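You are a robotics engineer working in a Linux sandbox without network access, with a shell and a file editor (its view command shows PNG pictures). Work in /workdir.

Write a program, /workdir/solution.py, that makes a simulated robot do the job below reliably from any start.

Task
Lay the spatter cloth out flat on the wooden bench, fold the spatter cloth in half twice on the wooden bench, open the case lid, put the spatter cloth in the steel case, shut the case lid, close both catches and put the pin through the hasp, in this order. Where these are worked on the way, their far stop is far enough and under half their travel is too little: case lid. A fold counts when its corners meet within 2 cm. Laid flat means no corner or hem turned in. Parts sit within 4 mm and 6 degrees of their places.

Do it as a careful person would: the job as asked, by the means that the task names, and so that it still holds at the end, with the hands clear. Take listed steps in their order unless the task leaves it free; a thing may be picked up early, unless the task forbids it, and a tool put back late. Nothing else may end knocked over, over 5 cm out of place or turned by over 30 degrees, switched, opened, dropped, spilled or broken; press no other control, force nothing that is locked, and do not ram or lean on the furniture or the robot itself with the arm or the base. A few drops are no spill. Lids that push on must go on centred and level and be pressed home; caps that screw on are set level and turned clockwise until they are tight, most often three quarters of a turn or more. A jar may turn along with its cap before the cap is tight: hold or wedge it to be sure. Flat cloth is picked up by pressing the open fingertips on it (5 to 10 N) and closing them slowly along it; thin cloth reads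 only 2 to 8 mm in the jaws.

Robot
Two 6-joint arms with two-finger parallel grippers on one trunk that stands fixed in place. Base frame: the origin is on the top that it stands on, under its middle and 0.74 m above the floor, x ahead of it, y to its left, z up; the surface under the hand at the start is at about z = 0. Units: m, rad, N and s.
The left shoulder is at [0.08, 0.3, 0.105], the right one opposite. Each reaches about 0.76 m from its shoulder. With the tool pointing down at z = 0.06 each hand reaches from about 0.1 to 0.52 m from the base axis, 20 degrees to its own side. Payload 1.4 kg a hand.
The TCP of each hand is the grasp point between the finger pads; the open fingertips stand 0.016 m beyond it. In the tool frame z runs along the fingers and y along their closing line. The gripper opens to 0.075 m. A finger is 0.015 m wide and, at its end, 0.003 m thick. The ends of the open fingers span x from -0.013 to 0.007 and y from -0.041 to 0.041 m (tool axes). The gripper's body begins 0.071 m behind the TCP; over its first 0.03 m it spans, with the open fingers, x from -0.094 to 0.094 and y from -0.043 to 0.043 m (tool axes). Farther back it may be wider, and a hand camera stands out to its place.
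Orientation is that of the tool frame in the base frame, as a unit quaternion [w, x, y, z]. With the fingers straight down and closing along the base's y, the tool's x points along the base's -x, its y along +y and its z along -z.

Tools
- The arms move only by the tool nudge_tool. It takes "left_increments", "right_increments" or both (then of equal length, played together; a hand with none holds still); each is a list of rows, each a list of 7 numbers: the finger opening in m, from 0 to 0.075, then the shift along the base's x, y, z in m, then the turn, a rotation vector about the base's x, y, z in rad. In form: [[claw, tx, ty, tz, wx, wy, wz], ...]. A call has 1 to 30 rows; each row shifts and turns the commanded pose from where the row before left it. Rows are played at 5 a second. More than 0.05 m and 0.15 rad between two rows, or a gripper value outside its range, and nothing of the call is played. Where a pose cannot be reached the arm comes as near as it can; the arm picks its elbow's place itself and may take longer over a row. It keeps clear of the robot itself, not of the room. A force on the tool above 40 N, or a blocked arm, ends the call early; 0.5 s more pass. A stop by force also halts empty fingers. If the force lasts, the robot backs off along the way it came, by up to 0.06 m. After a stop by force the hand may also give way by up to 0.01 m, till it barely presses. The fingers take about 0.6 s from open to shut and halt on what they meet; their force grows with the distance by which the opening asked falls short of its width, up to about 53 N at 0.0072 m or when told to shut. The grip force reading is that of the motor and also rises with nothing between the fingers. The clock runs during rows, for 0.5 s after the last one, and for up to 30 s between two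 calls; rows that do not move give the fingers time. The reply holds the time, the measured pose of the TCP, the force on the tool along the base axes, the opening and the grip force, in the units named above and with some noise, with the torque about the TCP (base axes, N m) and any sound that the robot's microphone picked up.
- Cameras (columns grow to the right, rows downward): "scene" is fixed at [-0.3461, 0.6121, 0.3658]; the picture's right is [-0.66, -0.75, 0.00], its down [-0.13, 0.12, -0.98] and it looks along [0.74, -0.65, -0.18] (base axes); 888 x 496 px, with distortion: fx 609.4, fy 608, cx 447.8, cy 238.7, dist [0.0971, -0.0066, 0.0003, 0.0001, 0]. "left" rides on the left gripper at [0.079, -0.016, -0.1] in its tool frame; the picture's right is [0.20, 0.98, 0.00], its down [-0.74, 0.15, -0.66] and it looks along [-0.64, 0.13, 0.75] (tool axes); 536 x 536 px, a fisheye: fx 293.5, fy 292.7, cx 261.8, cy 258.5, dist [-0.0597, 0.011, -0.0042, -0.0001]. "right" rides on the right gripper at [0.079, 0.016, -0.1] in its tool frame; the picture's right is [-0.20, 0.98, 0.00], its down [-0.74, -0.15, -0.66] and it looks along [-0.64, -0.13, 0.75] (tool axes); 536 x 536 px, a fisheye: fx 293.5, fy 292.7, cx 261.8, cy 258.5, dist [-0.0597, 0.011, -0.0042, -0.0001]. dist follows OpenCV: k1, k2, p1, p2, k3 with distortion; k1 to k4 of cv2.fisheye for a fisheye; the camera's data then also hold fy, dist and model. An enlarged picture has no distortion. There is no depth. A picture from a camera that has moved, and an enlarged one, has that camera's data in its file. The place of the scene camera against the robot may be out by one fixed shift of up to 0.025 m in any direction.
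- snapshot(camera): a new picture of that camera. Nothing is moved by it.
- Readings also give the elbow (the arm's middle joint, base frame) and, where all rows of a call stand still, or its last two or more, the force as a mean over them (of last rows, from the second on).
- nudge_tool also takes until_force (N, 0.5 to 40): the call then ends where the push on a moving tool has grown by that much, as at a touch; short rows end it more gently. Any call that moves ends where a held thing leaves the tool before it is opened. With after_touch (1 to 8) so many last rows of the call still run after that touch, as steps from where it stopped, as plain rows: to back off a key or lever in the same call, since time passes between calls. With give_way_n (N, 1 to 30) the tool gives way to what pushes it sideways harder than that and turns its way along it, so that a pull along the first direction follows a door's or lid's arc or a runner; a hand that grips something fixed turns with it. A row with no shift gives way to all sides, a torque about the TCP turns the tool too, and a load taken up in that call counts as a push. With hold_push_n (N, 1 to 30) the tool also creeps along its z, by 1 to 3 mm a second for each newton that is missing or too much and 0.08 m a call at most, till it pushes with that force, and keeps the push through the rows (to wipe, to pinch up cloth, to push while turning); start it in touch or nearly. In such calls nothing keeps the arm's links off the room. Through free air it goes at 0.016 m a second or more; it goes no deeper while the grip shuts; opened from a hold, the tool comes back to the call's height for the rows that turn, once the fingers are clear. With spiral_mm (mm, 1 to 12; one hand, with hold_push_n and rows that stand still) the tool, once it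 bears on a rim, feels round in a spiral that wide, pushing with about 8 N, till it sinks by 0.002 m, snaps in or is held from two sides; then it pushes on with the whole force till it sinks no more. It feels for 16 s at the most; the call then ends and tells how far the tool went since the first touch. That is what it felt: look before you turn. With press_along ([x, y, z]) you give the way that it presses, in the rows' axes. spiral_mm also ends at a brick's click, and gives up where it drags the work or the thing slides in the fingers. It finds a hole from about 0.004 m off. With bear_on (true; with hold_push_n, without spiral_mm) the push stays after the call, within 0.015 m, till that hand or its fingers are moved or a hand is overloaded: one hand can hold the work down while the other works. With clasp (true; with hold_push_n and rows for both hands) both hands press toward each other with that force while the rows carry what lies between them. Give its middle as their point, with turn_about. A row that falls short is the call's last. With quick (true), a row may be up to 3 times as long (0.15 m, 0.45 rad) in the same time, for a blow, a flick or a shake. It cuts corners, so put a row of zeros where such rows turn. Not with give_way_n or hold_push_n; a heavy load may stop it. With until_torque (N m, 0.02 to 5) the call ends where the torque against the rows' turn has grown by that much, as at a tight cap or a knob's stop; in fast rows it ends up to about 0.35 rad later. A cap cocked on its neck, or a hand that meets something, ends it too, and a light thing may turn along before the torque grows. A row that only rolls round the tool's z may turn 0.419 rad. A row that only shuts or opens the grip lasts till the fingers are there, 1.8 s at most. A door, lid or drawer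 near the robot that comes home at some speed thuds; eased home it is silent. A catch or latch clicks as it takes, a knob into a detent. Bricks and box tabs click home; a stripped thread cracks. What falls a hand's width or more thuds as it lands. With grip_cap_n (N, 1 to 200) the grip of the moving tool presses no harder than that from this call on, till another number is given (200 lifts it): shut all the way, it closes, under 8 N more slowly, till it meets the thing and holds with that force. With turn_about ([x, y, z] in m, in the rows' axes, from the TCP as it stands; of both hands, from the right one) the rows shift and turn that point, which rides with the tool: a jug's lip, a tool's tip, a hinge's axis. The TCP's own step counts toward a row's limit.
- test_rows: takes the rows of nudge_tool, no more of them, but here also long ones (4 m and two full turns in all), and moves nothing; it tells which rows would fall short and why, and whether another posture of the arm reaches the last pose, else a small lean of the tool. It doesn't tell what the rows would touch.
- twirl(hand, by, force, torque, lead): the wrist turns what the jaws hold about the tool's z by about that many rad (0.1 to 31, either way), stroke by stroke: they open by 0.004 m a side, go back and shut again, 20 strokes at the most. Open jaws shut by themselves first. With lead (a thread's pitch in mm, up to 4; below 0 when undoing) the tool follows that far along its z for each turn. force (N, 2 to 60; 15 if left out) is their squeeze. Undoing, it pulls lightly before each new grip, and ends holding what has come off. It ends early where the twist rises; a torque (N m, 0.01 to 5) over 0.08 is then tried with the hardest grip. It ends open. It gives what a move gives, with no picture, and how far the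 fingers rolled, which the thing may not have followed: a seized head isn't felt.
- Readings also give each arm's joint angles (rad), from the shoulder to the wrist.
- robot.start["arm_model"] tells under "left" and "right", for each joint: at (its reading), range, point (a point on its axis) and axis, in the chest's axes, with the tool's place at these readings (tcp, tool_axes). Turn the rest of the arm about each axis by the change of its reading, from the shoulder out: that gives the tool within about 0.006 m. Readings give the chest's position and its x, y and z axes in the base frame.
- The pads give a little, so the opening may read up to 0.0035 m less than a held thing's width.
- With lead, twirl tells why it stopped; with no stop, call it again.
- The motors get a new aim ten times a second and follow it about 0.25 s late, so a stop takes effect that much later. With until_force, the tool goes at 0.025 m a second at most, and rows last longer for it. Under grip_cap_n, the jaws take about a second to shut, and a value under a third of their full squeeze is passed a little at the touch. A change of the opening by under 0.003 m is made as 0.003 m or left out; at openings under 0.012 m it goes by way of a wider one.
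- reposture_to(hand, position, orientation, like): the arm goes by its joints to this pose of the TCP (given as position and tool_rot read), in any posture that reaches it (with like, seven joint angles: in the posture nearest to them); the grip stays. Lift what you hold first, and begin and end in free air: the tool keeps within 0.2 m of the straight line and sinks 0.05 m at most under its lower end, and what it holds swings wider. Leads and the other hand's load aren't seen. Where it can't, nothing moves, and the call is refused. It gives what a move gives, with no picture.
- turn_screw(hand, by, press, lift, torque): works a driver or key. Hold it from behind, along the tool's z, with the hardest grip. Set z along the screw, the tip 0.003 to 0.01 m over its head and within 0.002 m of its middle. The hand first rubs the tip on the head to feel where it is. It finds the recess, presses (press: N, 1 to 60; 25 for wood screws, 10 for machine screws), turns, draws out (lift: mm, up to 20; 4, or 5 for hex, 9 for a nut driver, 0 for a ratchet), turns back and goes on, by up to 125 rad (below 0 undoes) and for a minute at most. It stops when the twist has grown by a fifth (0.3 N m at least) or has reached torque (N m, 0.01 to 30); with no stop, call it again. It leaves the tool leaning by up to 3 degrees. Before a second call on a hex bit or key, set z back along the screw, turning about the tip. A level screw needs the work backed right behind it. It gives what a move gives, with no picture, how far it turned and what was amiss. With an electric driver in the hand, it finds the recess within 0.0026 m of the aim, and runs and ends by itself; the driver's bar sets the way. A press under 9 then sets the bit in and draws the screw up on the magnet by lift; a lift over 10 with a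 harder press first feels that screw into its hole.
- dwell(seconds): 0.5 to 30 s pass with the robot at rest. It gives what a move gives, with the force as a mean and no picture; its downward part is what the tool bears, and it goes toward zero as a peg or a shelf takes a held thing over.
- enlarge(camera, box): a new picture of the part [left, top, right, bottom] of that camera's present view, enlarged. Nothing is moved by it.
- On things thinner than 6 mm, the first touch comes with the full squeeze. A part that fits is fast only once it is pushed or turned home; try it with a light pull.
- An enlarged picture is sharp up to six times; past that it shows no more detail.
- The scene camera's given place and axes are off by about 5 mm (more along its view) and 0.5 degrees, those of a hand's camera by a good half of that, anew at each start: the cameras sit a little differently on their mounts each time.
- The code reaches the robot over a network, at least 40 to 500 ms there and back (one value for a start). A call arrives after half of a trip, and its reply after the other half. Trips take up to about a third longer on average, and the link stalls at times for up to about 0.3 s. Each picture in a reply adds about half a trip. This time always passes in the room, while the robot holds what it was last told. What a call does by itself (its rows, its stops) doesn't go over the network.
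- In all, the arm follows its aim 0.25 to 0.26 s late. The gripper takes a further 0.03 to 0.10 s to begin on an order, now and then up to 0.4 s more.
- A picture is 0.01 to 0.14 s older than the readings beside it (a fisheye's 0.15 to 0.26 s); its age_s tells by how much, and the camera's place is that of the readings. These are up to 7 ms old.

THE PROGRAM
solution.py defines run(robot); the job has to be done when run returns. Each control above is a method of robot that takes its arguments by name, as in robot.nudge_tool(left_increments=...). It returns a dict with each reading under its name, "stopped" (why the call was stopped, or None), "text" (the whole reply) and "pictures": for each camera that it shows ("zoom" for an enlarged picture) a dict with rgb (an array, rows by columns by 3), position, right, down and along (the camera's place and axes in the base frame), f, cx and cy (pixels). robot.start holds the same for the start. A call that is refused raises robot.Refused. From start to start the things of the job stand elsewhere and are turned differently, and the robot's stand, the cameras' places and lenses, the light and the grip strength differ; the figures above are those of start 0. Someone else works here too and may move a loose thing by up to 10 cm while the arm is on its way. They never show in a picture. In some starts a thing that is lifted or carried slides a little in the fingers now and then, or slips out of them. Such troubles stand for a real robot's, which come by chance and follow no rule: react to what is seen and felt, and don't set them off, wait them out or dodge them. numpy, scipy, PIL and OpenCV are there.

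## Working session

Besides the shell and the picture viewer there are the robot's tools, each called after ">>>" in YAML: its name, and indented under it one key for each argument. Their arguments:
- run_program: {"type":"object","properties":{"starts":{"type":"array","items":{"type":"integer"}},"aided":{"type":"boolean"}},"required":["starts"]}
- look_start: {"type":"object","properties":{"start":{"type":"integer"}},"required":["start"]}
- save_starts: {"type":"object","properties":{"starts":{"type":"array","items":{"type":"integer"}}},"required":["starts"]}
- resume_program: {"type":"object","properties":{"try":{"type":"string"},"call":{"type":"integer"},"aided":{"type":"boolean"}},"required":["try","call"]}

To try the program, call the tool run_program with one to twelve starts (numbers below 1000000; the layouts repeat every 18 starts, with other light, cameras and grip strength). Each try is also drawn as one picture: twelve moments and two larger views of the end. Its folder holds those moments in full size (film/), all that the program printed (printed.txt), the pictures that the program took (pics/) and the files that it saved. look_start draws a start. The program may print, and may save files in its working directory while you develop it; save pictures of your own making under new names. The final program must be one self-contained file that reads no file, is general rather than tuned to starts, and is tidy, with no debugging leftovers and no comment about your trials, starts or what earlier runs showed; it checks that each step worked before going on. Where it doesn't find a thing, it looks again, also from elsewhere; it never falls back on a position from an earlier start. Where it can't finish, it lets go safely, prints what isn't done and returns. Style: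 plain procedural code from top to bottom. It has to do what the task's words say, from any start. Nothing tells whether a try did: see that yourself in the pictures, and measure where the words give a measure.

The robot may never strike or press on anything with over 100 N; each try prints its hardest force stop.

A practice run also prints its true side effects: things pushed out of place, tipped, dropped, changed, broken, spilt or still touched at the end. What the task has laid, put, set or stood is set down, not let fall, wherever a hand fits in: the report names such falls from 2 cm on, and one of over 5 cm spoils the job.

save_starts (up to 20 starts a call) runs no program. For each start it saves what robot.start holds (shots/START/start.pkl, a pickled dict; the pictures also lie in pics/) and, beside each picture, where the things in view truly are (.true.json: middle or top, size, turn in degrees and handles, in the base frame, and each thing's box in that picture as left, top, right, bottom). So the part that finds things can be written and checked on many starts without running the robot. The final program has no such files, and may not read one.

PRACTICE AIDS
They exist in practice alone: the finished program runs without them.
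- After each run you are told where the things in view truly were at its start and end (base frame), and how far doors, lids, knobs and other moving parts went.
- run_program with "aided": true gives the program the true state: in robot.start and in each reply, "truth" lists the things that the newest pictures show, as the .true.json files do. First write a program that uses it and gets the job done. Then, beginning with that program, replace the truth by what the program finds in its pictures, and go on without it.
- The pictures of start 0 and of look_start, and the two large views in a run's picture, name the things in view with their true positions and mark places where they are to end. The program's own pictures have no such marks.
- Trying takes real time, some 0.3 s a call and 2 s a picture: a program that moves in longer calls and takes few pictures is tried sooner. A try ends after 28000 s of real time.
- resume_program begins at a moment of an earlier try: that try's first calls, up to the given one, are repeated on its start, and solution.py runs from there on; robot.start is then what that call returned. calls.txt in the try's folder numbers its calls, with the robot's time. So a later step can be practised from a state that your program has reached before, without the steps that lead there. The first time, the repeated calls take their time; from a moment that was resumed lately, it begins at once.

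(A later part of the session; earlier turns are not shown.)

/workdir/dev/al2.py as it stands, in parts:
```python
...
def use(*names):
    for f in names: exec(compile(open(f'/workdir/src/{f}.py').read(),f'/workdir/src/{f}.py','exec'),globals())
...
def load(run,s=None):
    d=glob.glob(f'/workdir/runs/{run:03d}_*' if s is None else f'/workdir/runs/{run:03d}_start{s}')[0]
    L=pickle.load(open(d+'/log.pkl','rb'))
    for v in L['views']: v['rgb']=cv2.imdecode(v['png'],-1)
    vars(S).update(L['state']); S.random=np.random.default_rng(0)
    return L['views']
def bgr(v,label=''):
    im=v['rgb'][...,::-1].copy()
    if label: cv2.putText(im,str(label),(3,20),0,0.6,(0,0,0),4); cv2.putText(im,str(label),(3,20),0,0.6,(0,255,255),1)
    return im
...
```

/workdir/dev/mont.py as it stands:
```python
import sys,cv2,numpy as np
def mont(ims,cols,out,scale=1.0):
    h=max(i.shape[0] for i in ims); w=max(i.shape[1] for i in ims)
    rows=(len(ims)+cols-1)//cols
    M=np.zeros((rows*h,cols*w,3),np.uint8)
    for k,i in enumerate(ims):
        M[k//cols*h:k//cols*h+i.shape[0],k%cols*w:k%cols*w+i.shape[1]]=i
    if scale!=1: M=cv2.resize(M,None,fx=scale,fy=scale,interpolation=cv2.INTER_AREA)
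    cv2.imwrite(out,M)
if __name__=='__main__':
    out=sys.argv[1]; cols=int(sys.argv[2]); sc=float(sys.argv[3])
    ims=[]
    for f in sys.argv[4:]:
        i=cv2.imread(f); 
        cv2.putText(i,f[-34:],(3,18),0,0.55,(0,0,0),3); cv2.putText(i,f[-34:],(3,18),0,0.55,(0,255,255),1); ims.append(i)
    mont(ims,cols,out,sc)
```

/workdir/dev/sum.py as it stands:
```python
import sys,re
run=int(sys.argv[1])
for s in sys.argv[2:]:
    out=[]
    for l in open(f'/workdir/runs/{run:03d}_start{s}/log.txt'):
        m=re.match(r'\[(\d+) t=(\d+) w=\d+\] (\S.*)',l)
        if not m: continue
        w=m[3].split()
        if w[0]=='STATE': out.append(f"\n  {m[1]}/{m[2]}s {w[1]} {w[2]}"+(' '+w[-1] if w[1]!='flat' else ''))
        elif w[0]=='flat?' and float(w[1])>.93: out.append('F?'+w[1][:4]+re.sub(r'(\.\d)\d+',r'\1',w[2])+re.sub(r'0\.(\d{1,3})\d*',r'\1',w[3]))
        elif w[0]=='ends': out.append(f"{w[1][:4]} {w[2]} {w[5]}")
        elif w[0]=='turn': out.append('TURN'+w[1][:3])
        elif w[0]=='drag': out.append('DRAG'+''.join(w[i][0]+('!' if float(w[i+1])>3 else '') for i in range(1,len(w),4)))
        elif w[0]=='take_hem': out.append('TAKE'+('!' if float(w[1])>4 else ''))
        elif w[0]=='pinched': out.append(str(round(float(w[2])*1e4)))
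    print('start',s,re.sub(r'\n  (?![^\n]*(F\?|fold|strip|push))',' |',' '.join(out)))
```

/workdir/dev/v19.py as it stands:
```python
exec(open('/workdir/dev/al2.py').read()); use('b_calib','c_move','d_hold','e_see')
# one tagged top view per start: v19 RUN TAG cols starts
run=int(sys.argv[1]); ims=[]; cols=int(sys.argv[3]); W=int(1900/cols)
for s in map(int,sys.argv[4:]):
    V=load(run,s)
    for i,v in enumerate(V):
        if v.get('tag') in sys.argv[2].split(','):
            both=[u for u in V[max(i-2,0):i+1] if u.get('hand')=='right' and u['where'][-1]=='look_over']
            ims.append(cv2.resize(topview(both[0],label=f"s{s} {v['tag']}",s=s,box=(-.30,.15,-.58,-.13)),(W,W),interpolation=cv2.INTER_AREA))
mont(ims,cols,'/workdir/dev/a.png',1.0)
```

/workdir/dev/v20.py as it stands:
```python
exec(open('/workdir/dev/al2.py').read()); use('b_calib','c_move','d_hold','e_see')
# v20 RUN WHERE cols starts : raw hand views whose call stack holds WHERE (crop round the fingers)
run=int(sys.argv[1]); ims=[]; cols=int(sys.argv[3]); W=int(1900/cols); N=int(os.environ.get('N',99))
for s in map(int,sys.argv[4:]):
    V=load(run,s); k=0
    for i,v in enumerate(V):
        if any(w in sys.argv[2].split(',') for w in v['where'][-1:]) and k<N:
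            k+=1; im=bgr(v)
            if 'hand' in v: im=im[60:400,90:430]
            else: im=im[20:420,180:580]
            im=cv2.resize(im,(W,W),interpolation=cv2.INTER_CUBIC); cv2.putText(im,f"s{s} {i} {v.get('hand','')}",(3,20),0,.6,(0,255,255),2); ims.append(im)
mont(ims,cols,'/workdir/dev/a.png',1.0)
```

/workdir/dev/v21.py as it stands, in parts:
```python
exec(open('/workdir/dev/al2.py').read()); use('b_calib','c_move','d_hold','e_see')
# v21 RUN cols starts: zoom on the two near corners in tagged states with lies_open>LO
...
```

```bash
cd /workdir/dev; sed -i "s/elif w\[0\]=='turn': /elif w[0]=='HEM': out.append('HEM '+' '.join(x[:5] for x in w[1:]))\n        elif w[0]=='turned': out.append('turned '+w[1][:4]+'~'+w[2][:4])\n        elif w[0]=='FAILED': out.append('FAILED')\n        elif w[0]=='turn': /; s/fold|strip|push/fold|strip|push|stow/" sum.py; python sum.py 21 0 1 2 3 4 7 8 9 10 12 13 17; python v19.py 21 fold1,fold2,strip 5 0 2 7 10 12 17
```

```text
start 0  |11/24s flat 0.3 0.07 c3:5 c3:76 TURN1.6  |27/58s flat 0.36 0.11 c3:6 c3:115 turned 0.33~0.43 TURN1.3  |48/99s flat 0.41 0.17 c0:5 c3:5 turned 0.75~0.78 DRAGlr  |79/154s flat 0.58 0.28 c0:5 c3:8 TAKE 22 21 
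  126/253s flat 0.99 F?1.01[2.3,0.7,0.4,3.6][0] TAKE 29 18 
  178/336s fold1 0.47 [16.0,25.0,269.0,304.0,290.0,284.0] TAKE 66 
  213/409s fold2 0.26 [93.0,11.0,12.0,114.0,21.0,104.0] TAKE 32 
  259/496s stowed 0.23 [40.0,38.0,79.0,97.0,58.0,119.0]
start 1  |12/27s flat 0.29 0.09 c3:2 c3:97 TURN2.3  |30/71s flat 0.33 0.19 c0:4 c3:4 turned 1.71~1.83 DRAGlr  |62/141s flat 0.46 0.27 c0:2 c3:5 TAKE 23 20 
  113/257s flat 0.94 F?0.96[1.4,0.7,2.3][0] 0.29 c0:3 c3:4 HEM 6.782 3.139 c2:23 c1:3 DRAGlr  |141/323s flat 0.89 0.29 c0:2 c3:4 TAKE 27 20  |181/412s flat 0.54 0.30 c1:4 c2:4 TAKE 22 22 
  231/517s flat 0.96 F?0.99[3.6,1.8,2.3][0] DRAGr 
  257/568s pushed 0.95 [304.0,237.0,274.0,307.0,425.0,361.0] TAKE 25 25
start 2  |8/16s flat 0.28 0.09 c3:3 c3:95 TURN1.8  |24/52s flat 0.29 0.19 c0:19 c3:6 turned 1.46~1.57 DRAGlr  |55/105s flat 0.4 0.27 c0:50 c3:5 DRAGlr  |83/154s flat 0.42 0.24 c0:2 c3:7 TAKE 19 23 
  137/246s flat 0.99 F?1.02[1.9,0.5,1.3,1.8][300,310,296,304] DRAGr 
  158/285s pushed 0.94 [303.0,253.0,301.0,305.0,414.0,407.0] TAKE 19 21 
  209/357s fold1 0.5 [5.0,10.0,284.0,285.0,288.0,281.0] TAKE 25 
  245/418s fold2 0.21 [49.0,39.0,67.0,87.0,41.0,107.0] TAKE 19 
  293/498s stowed 0.2 [67.0,16.0,31.0,72.0,15.0,84.0]
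start 3  |10/21s flat 0.29 0.09 c3:2 c3:95 TURN1.9  |28/62s flat 0.31 0.20 c0:29 c3:4 turned 1.72~1.74 DRAGlr  |65/134s flat 0.42 0.23 c0:6 c3:5 DRAGlr  |97/196s flat 0.44 0.22 c0:4 c3:4 DRAGl FAILED  |107/226s flat 0.44 0.23 c0:6 c3:4 DRAGl FAILED  |117/255s flat 0.44 0.22 c0:7 c3:3 DRAGl FAILED  |127/284s flat 0.44 0.22 c0:3 c3:4 TAKE!  |138/307s flat 0.44 0.22 c0:1 c3:4 DRAGlr  |172/373s flat 0.48 0.26 c0:3 c3:4 TAKE!  |183/395s flat 0.48 0.26 c0:3 c3:4 TAKE!  |194/416s flat 0.48 0.25 c0:3 c3:3 DRAGlr  |228/481s flat 0.48 0.27 c0:2 c3:5 TAKE!  |239/505s flat 0.48 0.27 c0:4 c3:7 TAKE!  |250/528s flat 0.48 0.27 c0:3 c3:5 TAKE!  |261/549s flat 0.48 0.27 c0:2 c3:5 TAKE!  |272/572s flat 0.48 0.27 c0:2 c3:5 TAKE!  |283/593s flat 0.48 0.27 c0:3 c3:4 TAKE!  |294/619s flat 0.48 0.27 c0:2 c3:4 TAKE!
start 4  |10/20s flat 0.29 0.17 c0:7 c3:77 TURN1.9  |28/55s flat 0.4 0.19 c0:3 c3:5 turned 1.13~1.13 TURN0.6  |45/86s flat 0.42 0.19 c0:4 c3:5 turned 0.20~0.17 DRAGlr  |76/144s flat 0.56 0.27 c0:4 c3:6 TAKE 27 25  |123/230s flat 0.9 0.28 c0:6 c3:7 HEM 6.312 -1.57 c3:7 c2:4 TURN-1.  |141/267s flat 0.65 0.20 c0:1 c3:7 turned -0.7~0.69 TURN-0.  |159/302s flat 0.61 0.27 c3:7 c2:4 turned -0.4~-0.3 TAKE 34 23  |212/396s flat 0.89 0.28 c3:1 c2:3 HEM 8.085 -3.07 c1:4 c0:3 DRAGlr  |241/456s flat 0.88 0.29 c3:1 c2:5 DRAGlr  |272/514s flat 0.86 0.30 c3:4 c2:4 DRAGr  |294/552s flat 0.85 0.30 c3:4 c2:4 TAKE 23 23
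start 7  |12/19s flat 0.28 0.20 c3:2 c2:63 TURN2.3  |30/55s flat 0.41 0.22 c0:1 c3:3 turned 1.40~1.74 TURN0.9  |48/88s flat 0.44 0.22 c0:2 c3:6 turned 0.46~0.52 DRAGlr  |83/153s flat 0.54 0.29 c0:2 c3:6 TAKE 20 20 
  132/246s flat 0.98 F?1.00[2.6,0.5,0.5,3.8][0] DRAGr 
  153/285s pushed 0.98 [302.0,276.0,295.0,308.0,425.0,410.0] TAKE 27 20 
  205/362s fold1 0.46 [34.0,18.0,288.0,306.0,305.0,290.0] TAKE! TAKE!
start 8  |10/17s flat 0.3 0.09 c3:2 c3:93 TURN1.9  |28/53s flat 0.34 0.21 c0:19 c3:2 turned 1.59~1.65 DRAGlr  |58/107s flat 0.38 0.19 c0:29 c3:1 DRAGlr  |85/156s flat 0.4 0.18 c0:39 c3:3 TAKE 26 23 
  151/261s flat 0.95 F?0.96[2.1,1.1,0.7,1.6][277,269,300,303] 0.27 c0:23 c3:8 HEM 6.98 -1.54 c3:8 c2:2 TURN-1.  |172/309s flat 0.67 0.11 c3:2 c3:119 turned -0.5~-0.3 TURN-1.  |188/341s flat 0.58 0.29 c3:3 c2:1 turned -0.4~-0.3 TAKE 23 23  |232/420s flat 0.89 0.29 c3:15 c2:3 HEM 8.173 -3.10 c1:2 c0:3 DRAGlr 
  260/478s flat 0.92 F?0.93[1.0,0.9,1.9,2.3][274,300,270,301] 0.30 c3:4 c2:3 DRAGlr  |288/531s flat 0.91 0.29 c3:4 c2:2 DRAGr  |311/570s flat 0.9 0.29 c3:5 c2:3 TAKE 23 26
start 9  |10/26s flat 0.27 0.07 c3:5 c3:74 TURN1.9  |26/61s flat 0.32 0.17 c0:5 c3:4 turned 1.30~1.65 DRAGlr  |58/126s flat 0.49 0.27 c0:6 c3:4 TAKE 22 0  |87/178s flat 0.5 0.28 c0:2 c3:4 TAKE 22 30  |136/276s flat 0.77 0.28 c0:5 c3:7 HEM 6.973 1.837 c1:5 c0:5 TURN2.1  |155/316s flat 0.69 0.28 c0:5 c3:4 turned 0.65~2.18 TURN1.3  |174/360s flat 0.63 0.23 c1:5 c0:3 turned 0.77~0.78 DRAGlr  |207/426s flat 0.79 0.28 c1:4 c0:6 DRAGr  |229/469s flat 0.77 0.28 c1:4 c0:5 TAKE 22 22 
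  276/558s flat 0.97 F?0.96[3.5,3.2,0.5,1.4][0] DRAGr 
  298/601s pushed 0.98 [302.0,304.0,289.0,304.0,428.0,420.0] TAKE 25 22
start 10  |11/22s flat 0.27 0.09 c3:2 c3:95 TURN2.3  |32/57s flat 0.32 0.18 c0:3 c3:4 turned 1.34~1.39 TURN0.7  |49/91s flat 0.35 0.18 c0:4 c3:6 turned 0.31~0.34 DRAGlr  |78/141s flat 0.51 0.27 c0:4 c3:5 TAKE 22 22 
  125/218s flat 0.99 F?1.01[2.4,1.5,0.7,1.4][296,307,296,305] DRAGr 
  147/254s pushed 0.98 [305.0,292.0,298.0,304.0,432.0,416.0] TAKE 28 20 
  195/332s fold1 0.45 [32.0,7.0,293.0,298.0,299.0,293.0] TURN1.7 
  213/366s strip 0.47 [44.0,6.0,296.0,295.0,301.0,290.0] TURN0.5 
  232/399s strip 0.46 [43.0,6.0,297.0,298.0,303.0,292.0] TAKE 0 21 TAKE 17 22 
  304/513s fold2 0.28 [215.0,116.0,14.0,189.0,108.0,229.0] TAKE 0 TAKE 0
start 12  |10/19s flat 0.31 0.09 c3:2 c3:95 TURN2.0  |31/69s flat 0.36 0.18 c0:3 c3:3 turned 1.79~1.92 DRAGlr  |62/133s flat 0.49 0.28 c0:2 c3:5 TAKE 28 22 
  112/238s flat 0.99 F?1.01[2.2,0.5,0.5,2.0][299,304,301,302] DRAGr 
  134/293s pushed 0.95 [307.0,265.0,299.0,306.0,428.0,403.0] TAKE 27 27 
  190/393s fold1 0.44 [35.0,28.0,264.0,299.0,292.0,271.0] TAKE! TAKE!
start 13  |10/15s flat 0.24 0.07 c3:1 c3:74 TURN2.1  |29/45s flat 0.3 0.15 c0:34 c3:2 turned 0.95~1.13 TURN1.0  |49/80s flat 0.31 0.20 c0:51 c3:4 turned 0.84~0.78 DRAGlr  |73/127s flat 0.34 0.25 c0:95 c3:4 DRAGlr  |107/186s flat 0.4 0.23 c0:54 c3:4 TAKE 23 23  |163/286s flat 0.79 0.31 c0:66 c3:5 HEM 8.181 -1.85 c3:16 c2:3 DRAGr DRAGr  |203/359s flat 0.51 0.13 c0:48 c3:1 DRAGlr  |235/425s flat 0.78 0.26 c0:2 c3:5 DRAGlr  |271/492s flat 0.81 0.31 c0:79 c3:5 TAKE 26 26  |316/591s flat 0.81 0.30 c0:37 c3:7 HEM 8.958 -1.75 c3:7 c2:1 DRAGr DRAGr
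start 17  |12/28s flat 0.27 0.16 c3:3 c1:104 TURN2.0  |28/60s flat 0.31 0.22 c0:41 c3:4 turned 1.33~1.30 DRAGlr  |59/130s flat 0.5 0.25 c0:5 c3:6 DRAGlr  |94/201s flat 0.54 0.27 c0:2 c3:4 TAKE 18 22 
  148/297s flat 1 F?1.01[0.5,0.8,0.8][0] DRAGr 
  169/339s pushed 0.93 [304.0,251.0,297.0,307.0,421.0,397.0] TAKE 29 0  |202/410s again 0.94 [304.0,263.0,293.0,307.0,424.0,400.0] DRAGr 
  223/451s pushed 0.91 [307.0,238.0,297.0,307.0,418.0,393.0] TAKE 22 22 
  272/547s fold1 0.49 [27.0,15.0,276.0,304.0,290.0,289.0] TAKE 30 
  308/602s fold2 0.28 [60.0,22.0,68.0,140.0,88.0,122.0]
```

View /workdir/dev/a.png

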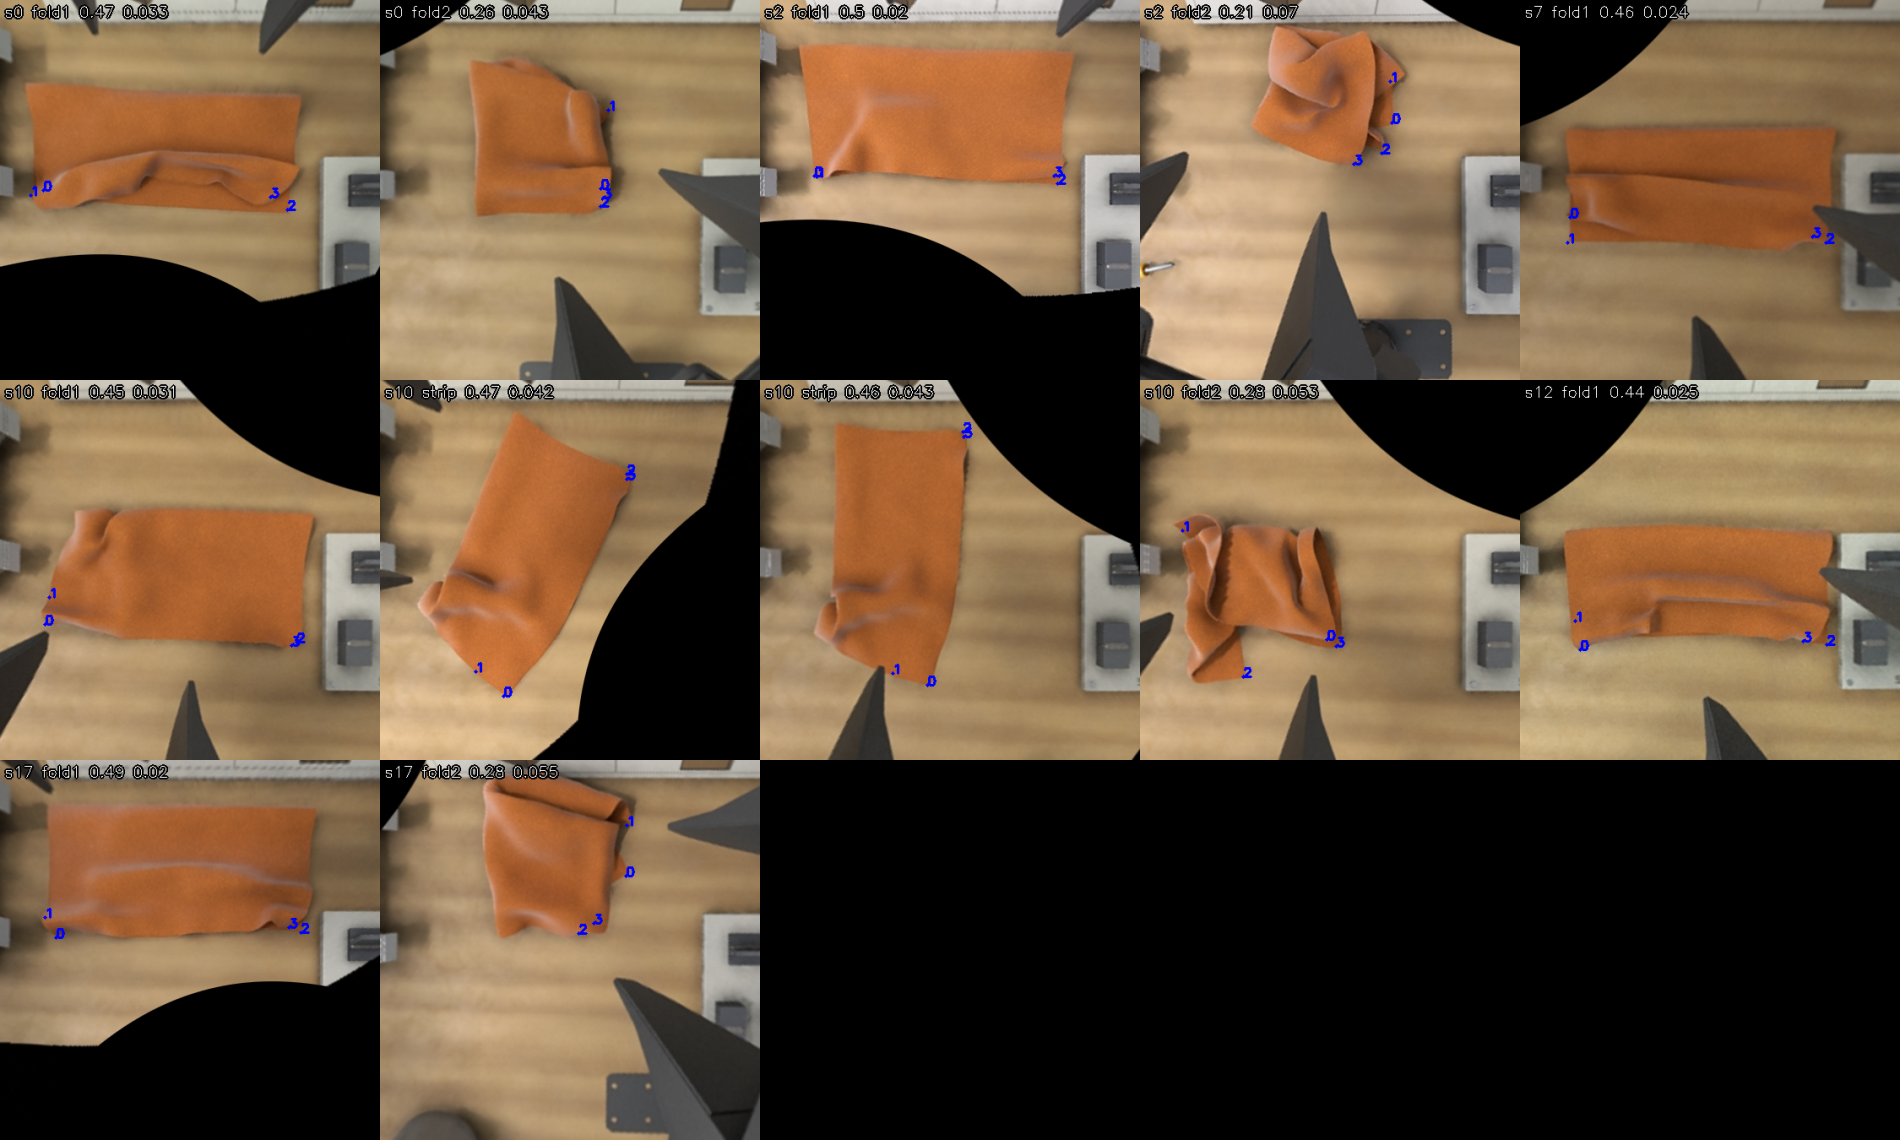

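```bash
cd /workdir/dev; for s in 0 7; do grep -E "fold_over|bottom|corner_near" ../runs/021_start$s/log.txt | awk -v s=$s '/fold_over/{f=1} f' | grep -v "settle\|carry left\|carry right" | cut -c1-215 | sed 's/fold_once\///; s/ F \[[^]]*\]//' | head -32; echo; done; N=9 python v20.py 21 fold_over,hang 9 0 7 12 2 17
```

```text
[142 t=285 w=548]     fold_over/hang/carry l 13 tip [-0.1049,-0.204,0.29] w 0.0029 7.9 
[142 t=285 w=548]     fold_over/hang/carry r 13 tip [-0.1027,-0.4652,0.3005] w 0.0018 53.2 
[143 t=285 w=550]   view 36 None fold_over/hang [[-0.106,-0.184,0.281],[-0.1,-0.19,0.032],[-0.087,-0.482,0.033],[-0.107,-0.446,0.3]] 0.18 0.317
[144 t=287 w=555]     fold_over/draw/carry l 1 tip [-0.1087,-0.2013,0.2974] w 0.0029 7.4 
[144 t=287 w=555]     fold_over/draw/carry r 1 tip [-0.1074,-0.4628,0.2904] w 0.0018 53.1 
[149 t=296 w=586]     fold_over/draw/carry l 14 tip [0.073,-0.2011,0.1149] w 0.0029 7.8 
[149 t=296 w=586]     fold_over/draw/carry r 14 tip [0.0748,-0.4665,0.1185] w 0.0018 53 
[154 t=300 w=603]   view 37 None main/fold_over [[0.072,-0.18,0.111],[-0.087,-0.166,0.001],[-0.109,-0.47,0.001],[0.075,-0.445,0.117]] 0.61 0.136
[155 t=300 w=606]   view 38 left fold_over/corners_again [[0.072,-0.18,0.111],[-0.087,-0.166,0.001],[-0.109,-0.47,0.001],[0.075,-0.445,0.117]] 0.61 0.136
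[156 t=300 w=609]   view 39 right fold_over/corners_again [[0.072,-0.18,0.111],[-0.087,-0.166,0.001],[-0.109,-0.47,0.001],[0.075,-0.445,0.117]] 0.61 0.136
[156 t=300 w=609] corner_near
[156 t=300 w=609] corner_near 2.894 [-0.0058,0.009,0.0]
[157 t=304 w=621]     fold_over/draw/carry l 7 tip [-0.0356,-0.201,0.0803] w 0.0029 7.3 
[157 t=304 w=621]     fold_over/draw/carry r 7 tip [-0.0368,-0.4614,0.0715] w 0.0018 53.2 
[162 t=308 w=636]   view 40 left fold_over/corners_again [[-0.043,-0.182,0.09],[-0.087,-0.166,0.001],[-0.109,-0.47,0.001],[-0.046,-0.445,0.079]] 0.46 0.108
[163 t=308 w=638]   view 41 right fold_over/corners_again [[-0.043,-0.182,0.09],[-0.087,-0.166,0.001],[-0.109,-0.47,0.001],[-0.046,-0.445,0.079]] 0.46 0.108
[163 t=308 w=638] corner_near 21.55 [0.0159,0.011,0.0]
[163 t=308 w=638] corner_near 28.95 [-0.0058,0.009,0.0]
[163 t=308 w=638] bottom left [-0.0865,-0.1723,0.0] c1:7 [0.0159,0.011,0.0] right [-0.1081,-0.4739,0.0] c2:10 [-0.0058,0.009,0.0]
[164 t=312 w=647]     fold_over/draw/carry l 7 tip [-0.0559,-0.1947,0.0188] w 0.0029 7.3 
[164 t=312 w=647]     fold_over/draw/carry r 7 tip [-0.0762,-0.4551,0.0245] w 0.0018 53.3 
[166 t=313 w=652]   view 42 left main/fold_over [[-0.058,-0.172,0.026],[-0.087,-0.166,0.001],[-0.108,-0.47,0.001],[-0.076,-0.436,0.026]] 0.46 0.042
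[167 t=313 w=655]   view 43 right main/fold_over [[-0.058,-0.172,0.026],[-0.087,-0.166,0.001],[-0.108,-0.47,0.001],[-0.076,-0.436,0.026]] 0.46 0.042
[168 t=316 w=663]     fold_over/let_go/fingers l 4 tip [-0.0552,-0.1947,0.0219] w 0.0598 0 
[168 t=316 w=663]     fold_over/let_go/fingers r 4 tip [-0.0751,-0.457,0.0199] w 0.0598 0.1 
[169 t=318 w=668]     fold_over/let_go/carry l 4 tip [-0.0558,-0.1943,0.0816] w 0.0598 0 
[169 t=318 w=668]     fold_over/let_go/carry r 4 tip [-0.0775,-0.4567,0.0837] w 0.0598 0.1 
[180 t=341 w=702] corner_near 2.559 [-0.0061,0.0069,0.0]
[180 t=341 w=702] corner_near 1.771 [-0.0115,0.0016,0.0]
[189 t=365 w=787]     fold_over/hang/carry r 12 tip [-0.0394,-0.4081,0.302] w 0.0045 53.1 
[190 t=365 w=790]   view 51 None main/fold_over/hang [[-0.052,-0.395,0.033],[-0.008,-0.386,0.032],[-0.084,-0.428,0.261],[-0.085,-0.429,0.281]] 0.1 0.342
[191 t=366 w=794]     fold_over/draw/carry r 1 tip [-0.0434,-0.4129,0.2907] w 0.0045 53.3 

[170 t=316 w=555]     fold_over/hang/carry l 13 tip [-0.1547,-0.2025,0.2927] w 0.0027 10.1 
[170 t=316 w=555]     fold_over/hang/carry r 13 tip [-0.1508,-0.4688,0.2998] w 0.002 57.6 
[171 t=316 w=557]   view 45 None fold_over/hang [[-0.155,-0.19,0.304],[-0.112,-0.198,0.041],[-0.133,-0.498,0.048],[-0.155,-0.46,0.298]] 0.16 0.322
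[172 t=318 w=561]     fold_over/draw/carry l 1 tip [-0.1553,-0.1994,0.2911] w 0.0027 10.5 
[172 t=318 w=561]     fold_over/draw/carry r 1 tip [-0.1574,-0.464,0.2936] w 0.002 57.6 
[177 t=326 w=589]     fold_over/draw/carry l 14 tip [0.0254,-0.2036,0.1253] w 0.0027 10.6 
[177 t=326 w=589]     fold_over/draw/carry r 14 tip [0.0251,-0.463,0.1183] w 0.002 57.8 
[180 t=328 w=597]   view 46 None main/fold_over [[0.026,-0.192,0.128],[-0.139,-0.186,0.001],[-0.139,-0.491,0.003],[0.026,-0.457,0.116]] 0.6 0.135
[181 t=328 w=599]   view 47 left fold_over/corners_again [[0.026,-0.192,0.128],[-0.139,-0.186,0.001],[-0.139,-0.491,0.003],[0.027,-0.457,0.116]] 0.6 0.135
[182 t=328 w=601]   view 48 right fold_over/corners_again [[0.026,-0.192,0.128],[-0.139,-0.186,0.001],[-0.139,-0.491,0.003],[0.027,-0.457,0.116]] 0.6 0.135
[182 t=328 w=601] corner_near
[182 t=328 w=601] corner_near 3.901 [0.0099,-0.012,0.0]
[183 t=331 w=612]     fold_over/draw/carry l 7 tip [-0.0872,-0.2006,0.0825] w 0.0027 10.7 
[183 t=331 w=612]     fold_over/draw/carry r 7 tip [-0.0854,-0.4649,0.0731] w 0.002 57.9 
[188 t=335 w=624]   view 49 left fold_over/corners_again [[-0.088,-0.198,0.107],[-0.139,-0.186,0.001],[-0.139,-0.491,0.004],[-0.092,-0.456,0.076]] 0.45 0.109
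[189 t=335 w=626]   view 50 right fold_over/corners_again [[-0.088,-0.198,0.107],[-0.139,-0.186,0.001],[-0.139,-0.491,0.004],[-0.092,-0.456,0.076]] 0.45 0.109
[189 t=335 w=626] corner_near 4.47 [0.0095,0.0005,0.0]
[189 t=335 w=626] corner_near 36.51 [0.0139,-0.0243,0.0]
[189 t=335 w=626] bottom left [-0.1423,-0.1825,0.0] c1:6 [0.0095,0.0005,0.0] right [-0.1378,-0.5072,0.0] c2:15 [0.0139,-0.0243,0.0]
[190 t=338 w=635]     fold_over/draw/carry l 7 tip [-0.1095,-0.2101,0.0167] w 0.0027 10.2 
[190 t=338 w=635]     fold_over/draw/carry r 7 tip [-0.1073,-0.4763,0.0229] w 0.002 58.1 
[195 t=342 w=646]   view 51 left main/fold_over [[-0.109,-0.202,0.023],[-0.139,-0.186,0.001],[-0.139,-0.491,0.003],[-0.106,-0.468,0.023]] 0.45 0.042
[196 t=342 w=648]   view 52 right main/fold_over [[-0.108,-0.203,0.024],[-0.139,-0.186,0.001],[-0.139,-0.491,0.003],[-0.106,-0.468,0.023]] 0.45 0.042
[197 t=344 w=653]     fold_over/let_go/fingers l 4 tip [-0.1107,-0.2124,0.0118] w 0.0605 0 
[197 t=344 w=653]     fold_over/let_go/fingers r 4 tip [-0.1057,-0.4738,0.0191] w 0.0597 0.1 
[198 t=346 w=657]     fold_over/let_go/carry l 4 tip [-0.1127,-0.2147,0.0734] w 0.0605 0.2 
[198 t=346 w=657]     fold_over/let_go/carry r 4 tip [-0.1088,-0.473,0.0811] w 0.0597 0.1 
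```

View /workdir/dev/a.png

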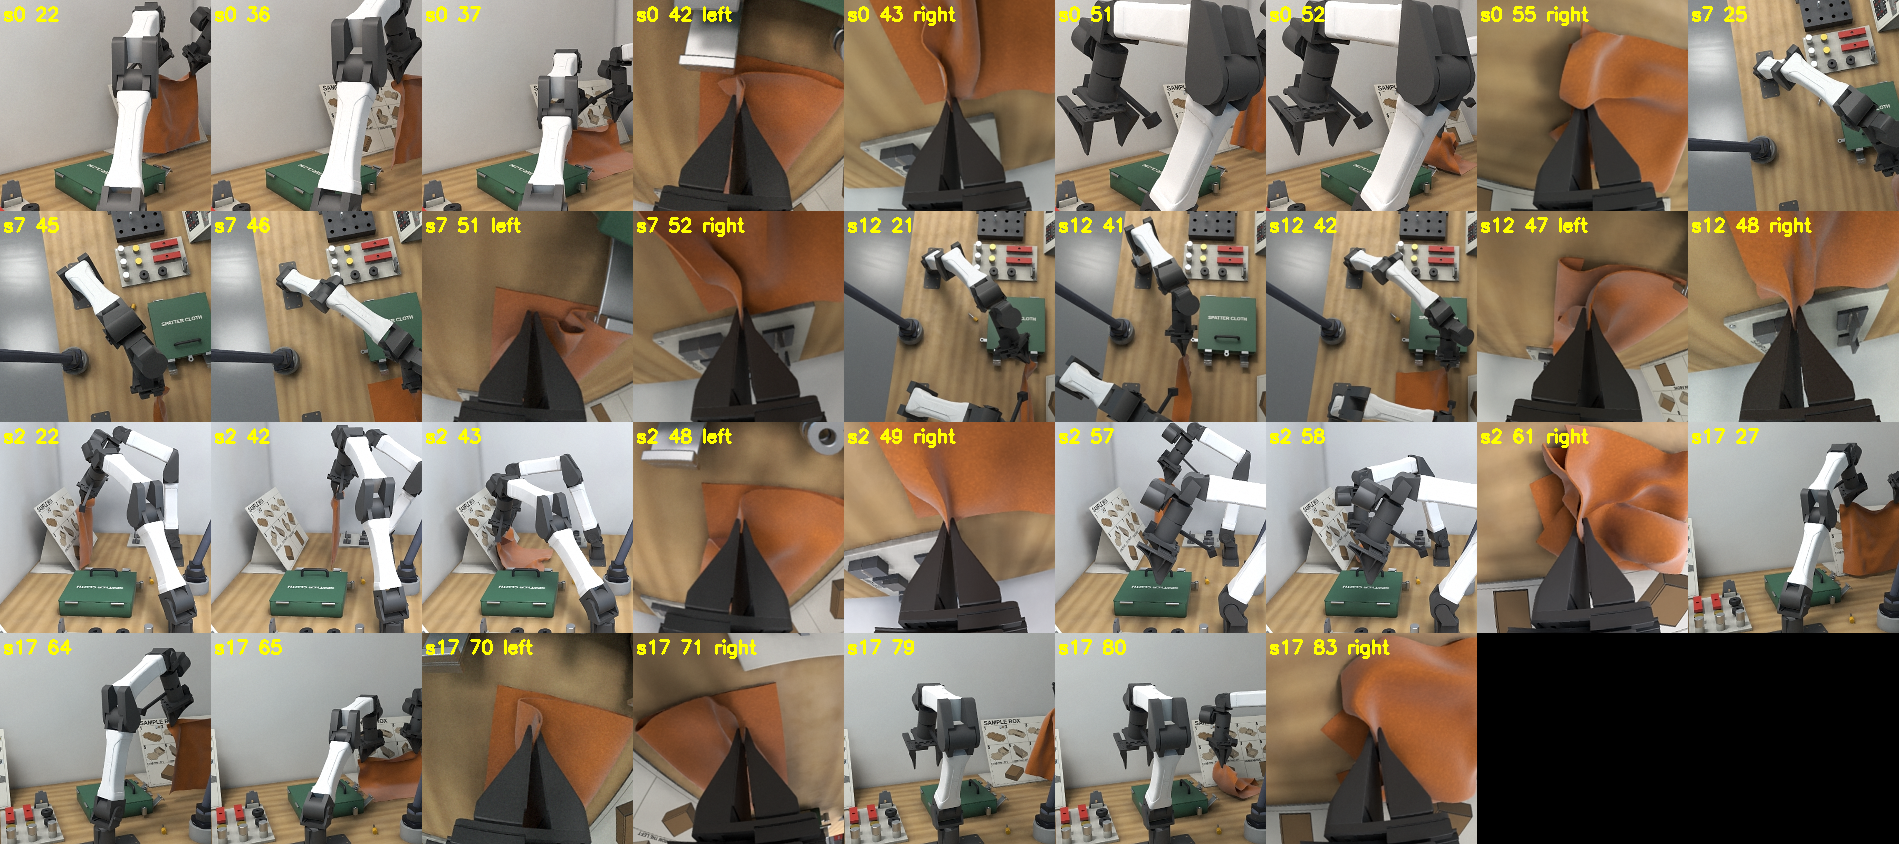

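```bash
cd /workdir/dev; cat > v22.py <<'E'
exec(open('/workdir/dev/al2.py').read()); use('b_calib','c_move','d_hold','e_see')
# v22 RUN AFTERTAG WHERES N cols starts : raw views after a tag whose last caller is in WHERES
run=int(sys.argv[1]); ims=[]; N=int(sys.argv[4]); cols=int(sys.argv[5]); W=int(1900/cols)
for s in map(int,sys.argv[6:]):
    V=load(run,s); k=0; on=sys.argv[2]=='-'
    for i,v in enumerate(V):
        if on and v['where'][-1] in sys.argv[3].split(',') and k<N and ('hand' in v or os.environ.get('SCENE')):
            k+=1; im=bgr(v)
            if 'hand' in v: im=im[40:400,80:440]
            else: im=im[48:448,244:644]
            im=cv2.resize(im,(W,W),interpolation=cv2.INTER_CUBIC); cv2.putText(im,f"s{s} {i} {v.get('hand','')[:1]} {v['where'][-1][:6]} {1000*v.get('grip',0):.1f}",(3,20),0,.55,(0,255,255),2); ims.append(im)
        if v.get('tag')==sys.argv[2]: on=True
    ims+=[np.zeros((W,W,3),np.uint8)]*(-len(ims)%cols)
mont(ims,cols,'/workdir/dev/a.png',1.0)
E
python v22.py 21 fold1 pinch,corners_again,fold_over 7 7 0 2 17 10; grep -n "stop\|force" ../runs/021_start10/log.txt | cut -c1-250 | head -5
```

```text
120:[90 t=162 w=291]     lay_flat/take_hem/pinch/fingers l 13 tip [-0.212,-0.2086,0.0025] F [-0.4,-0.5,-0.1] w 0.0092 0.2 stopped in row 10 (right hand): the held thing left the tool; the commanded pose is now the measured one stopped in row 10 (righ
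121:[90 t=162 w=291]     lay_flat/take_hem/pinch/fingers r 13 tip [-0.2017,-0.4639,0.0007] F [0.8,-0.1,0.8] w 0.0085 1.2 stopped in row 10 (right hand): the held thing left the tool; the commanded pose is now the measured one stopped in row 10 (right
379:[249 t=426 w=840]     take_hem/pinch/ease/settle l 1 tip [-0.176,-0.1954,0.0078] F [0.3,-0.8,0.0] w 0 39.7 stopped in row 1 (left hand): the arm was blocked (hand on the other arm); the commanded pose is now the measured one stops so far: 1 stopp
380:[249 t=426 w=840]     take_hem/pinch/ease/settle r 1 tip [-0.1889,-0.3319,0.0124] F [0.0,-0.1,-0.1] w 0.0021 57.1 stopped in row 1 (left hand): the arm was blocked (hand on the other arm); the commanded pose is now the measured one stops so far: 
385:[252 t=429 w=851]     take_hem/let_go/fingers l 4 tip [-0.1756,-0.1968,0.0078] F [0.5,-0.1,0.5] w 0.0601 0  stops so far: 1
```

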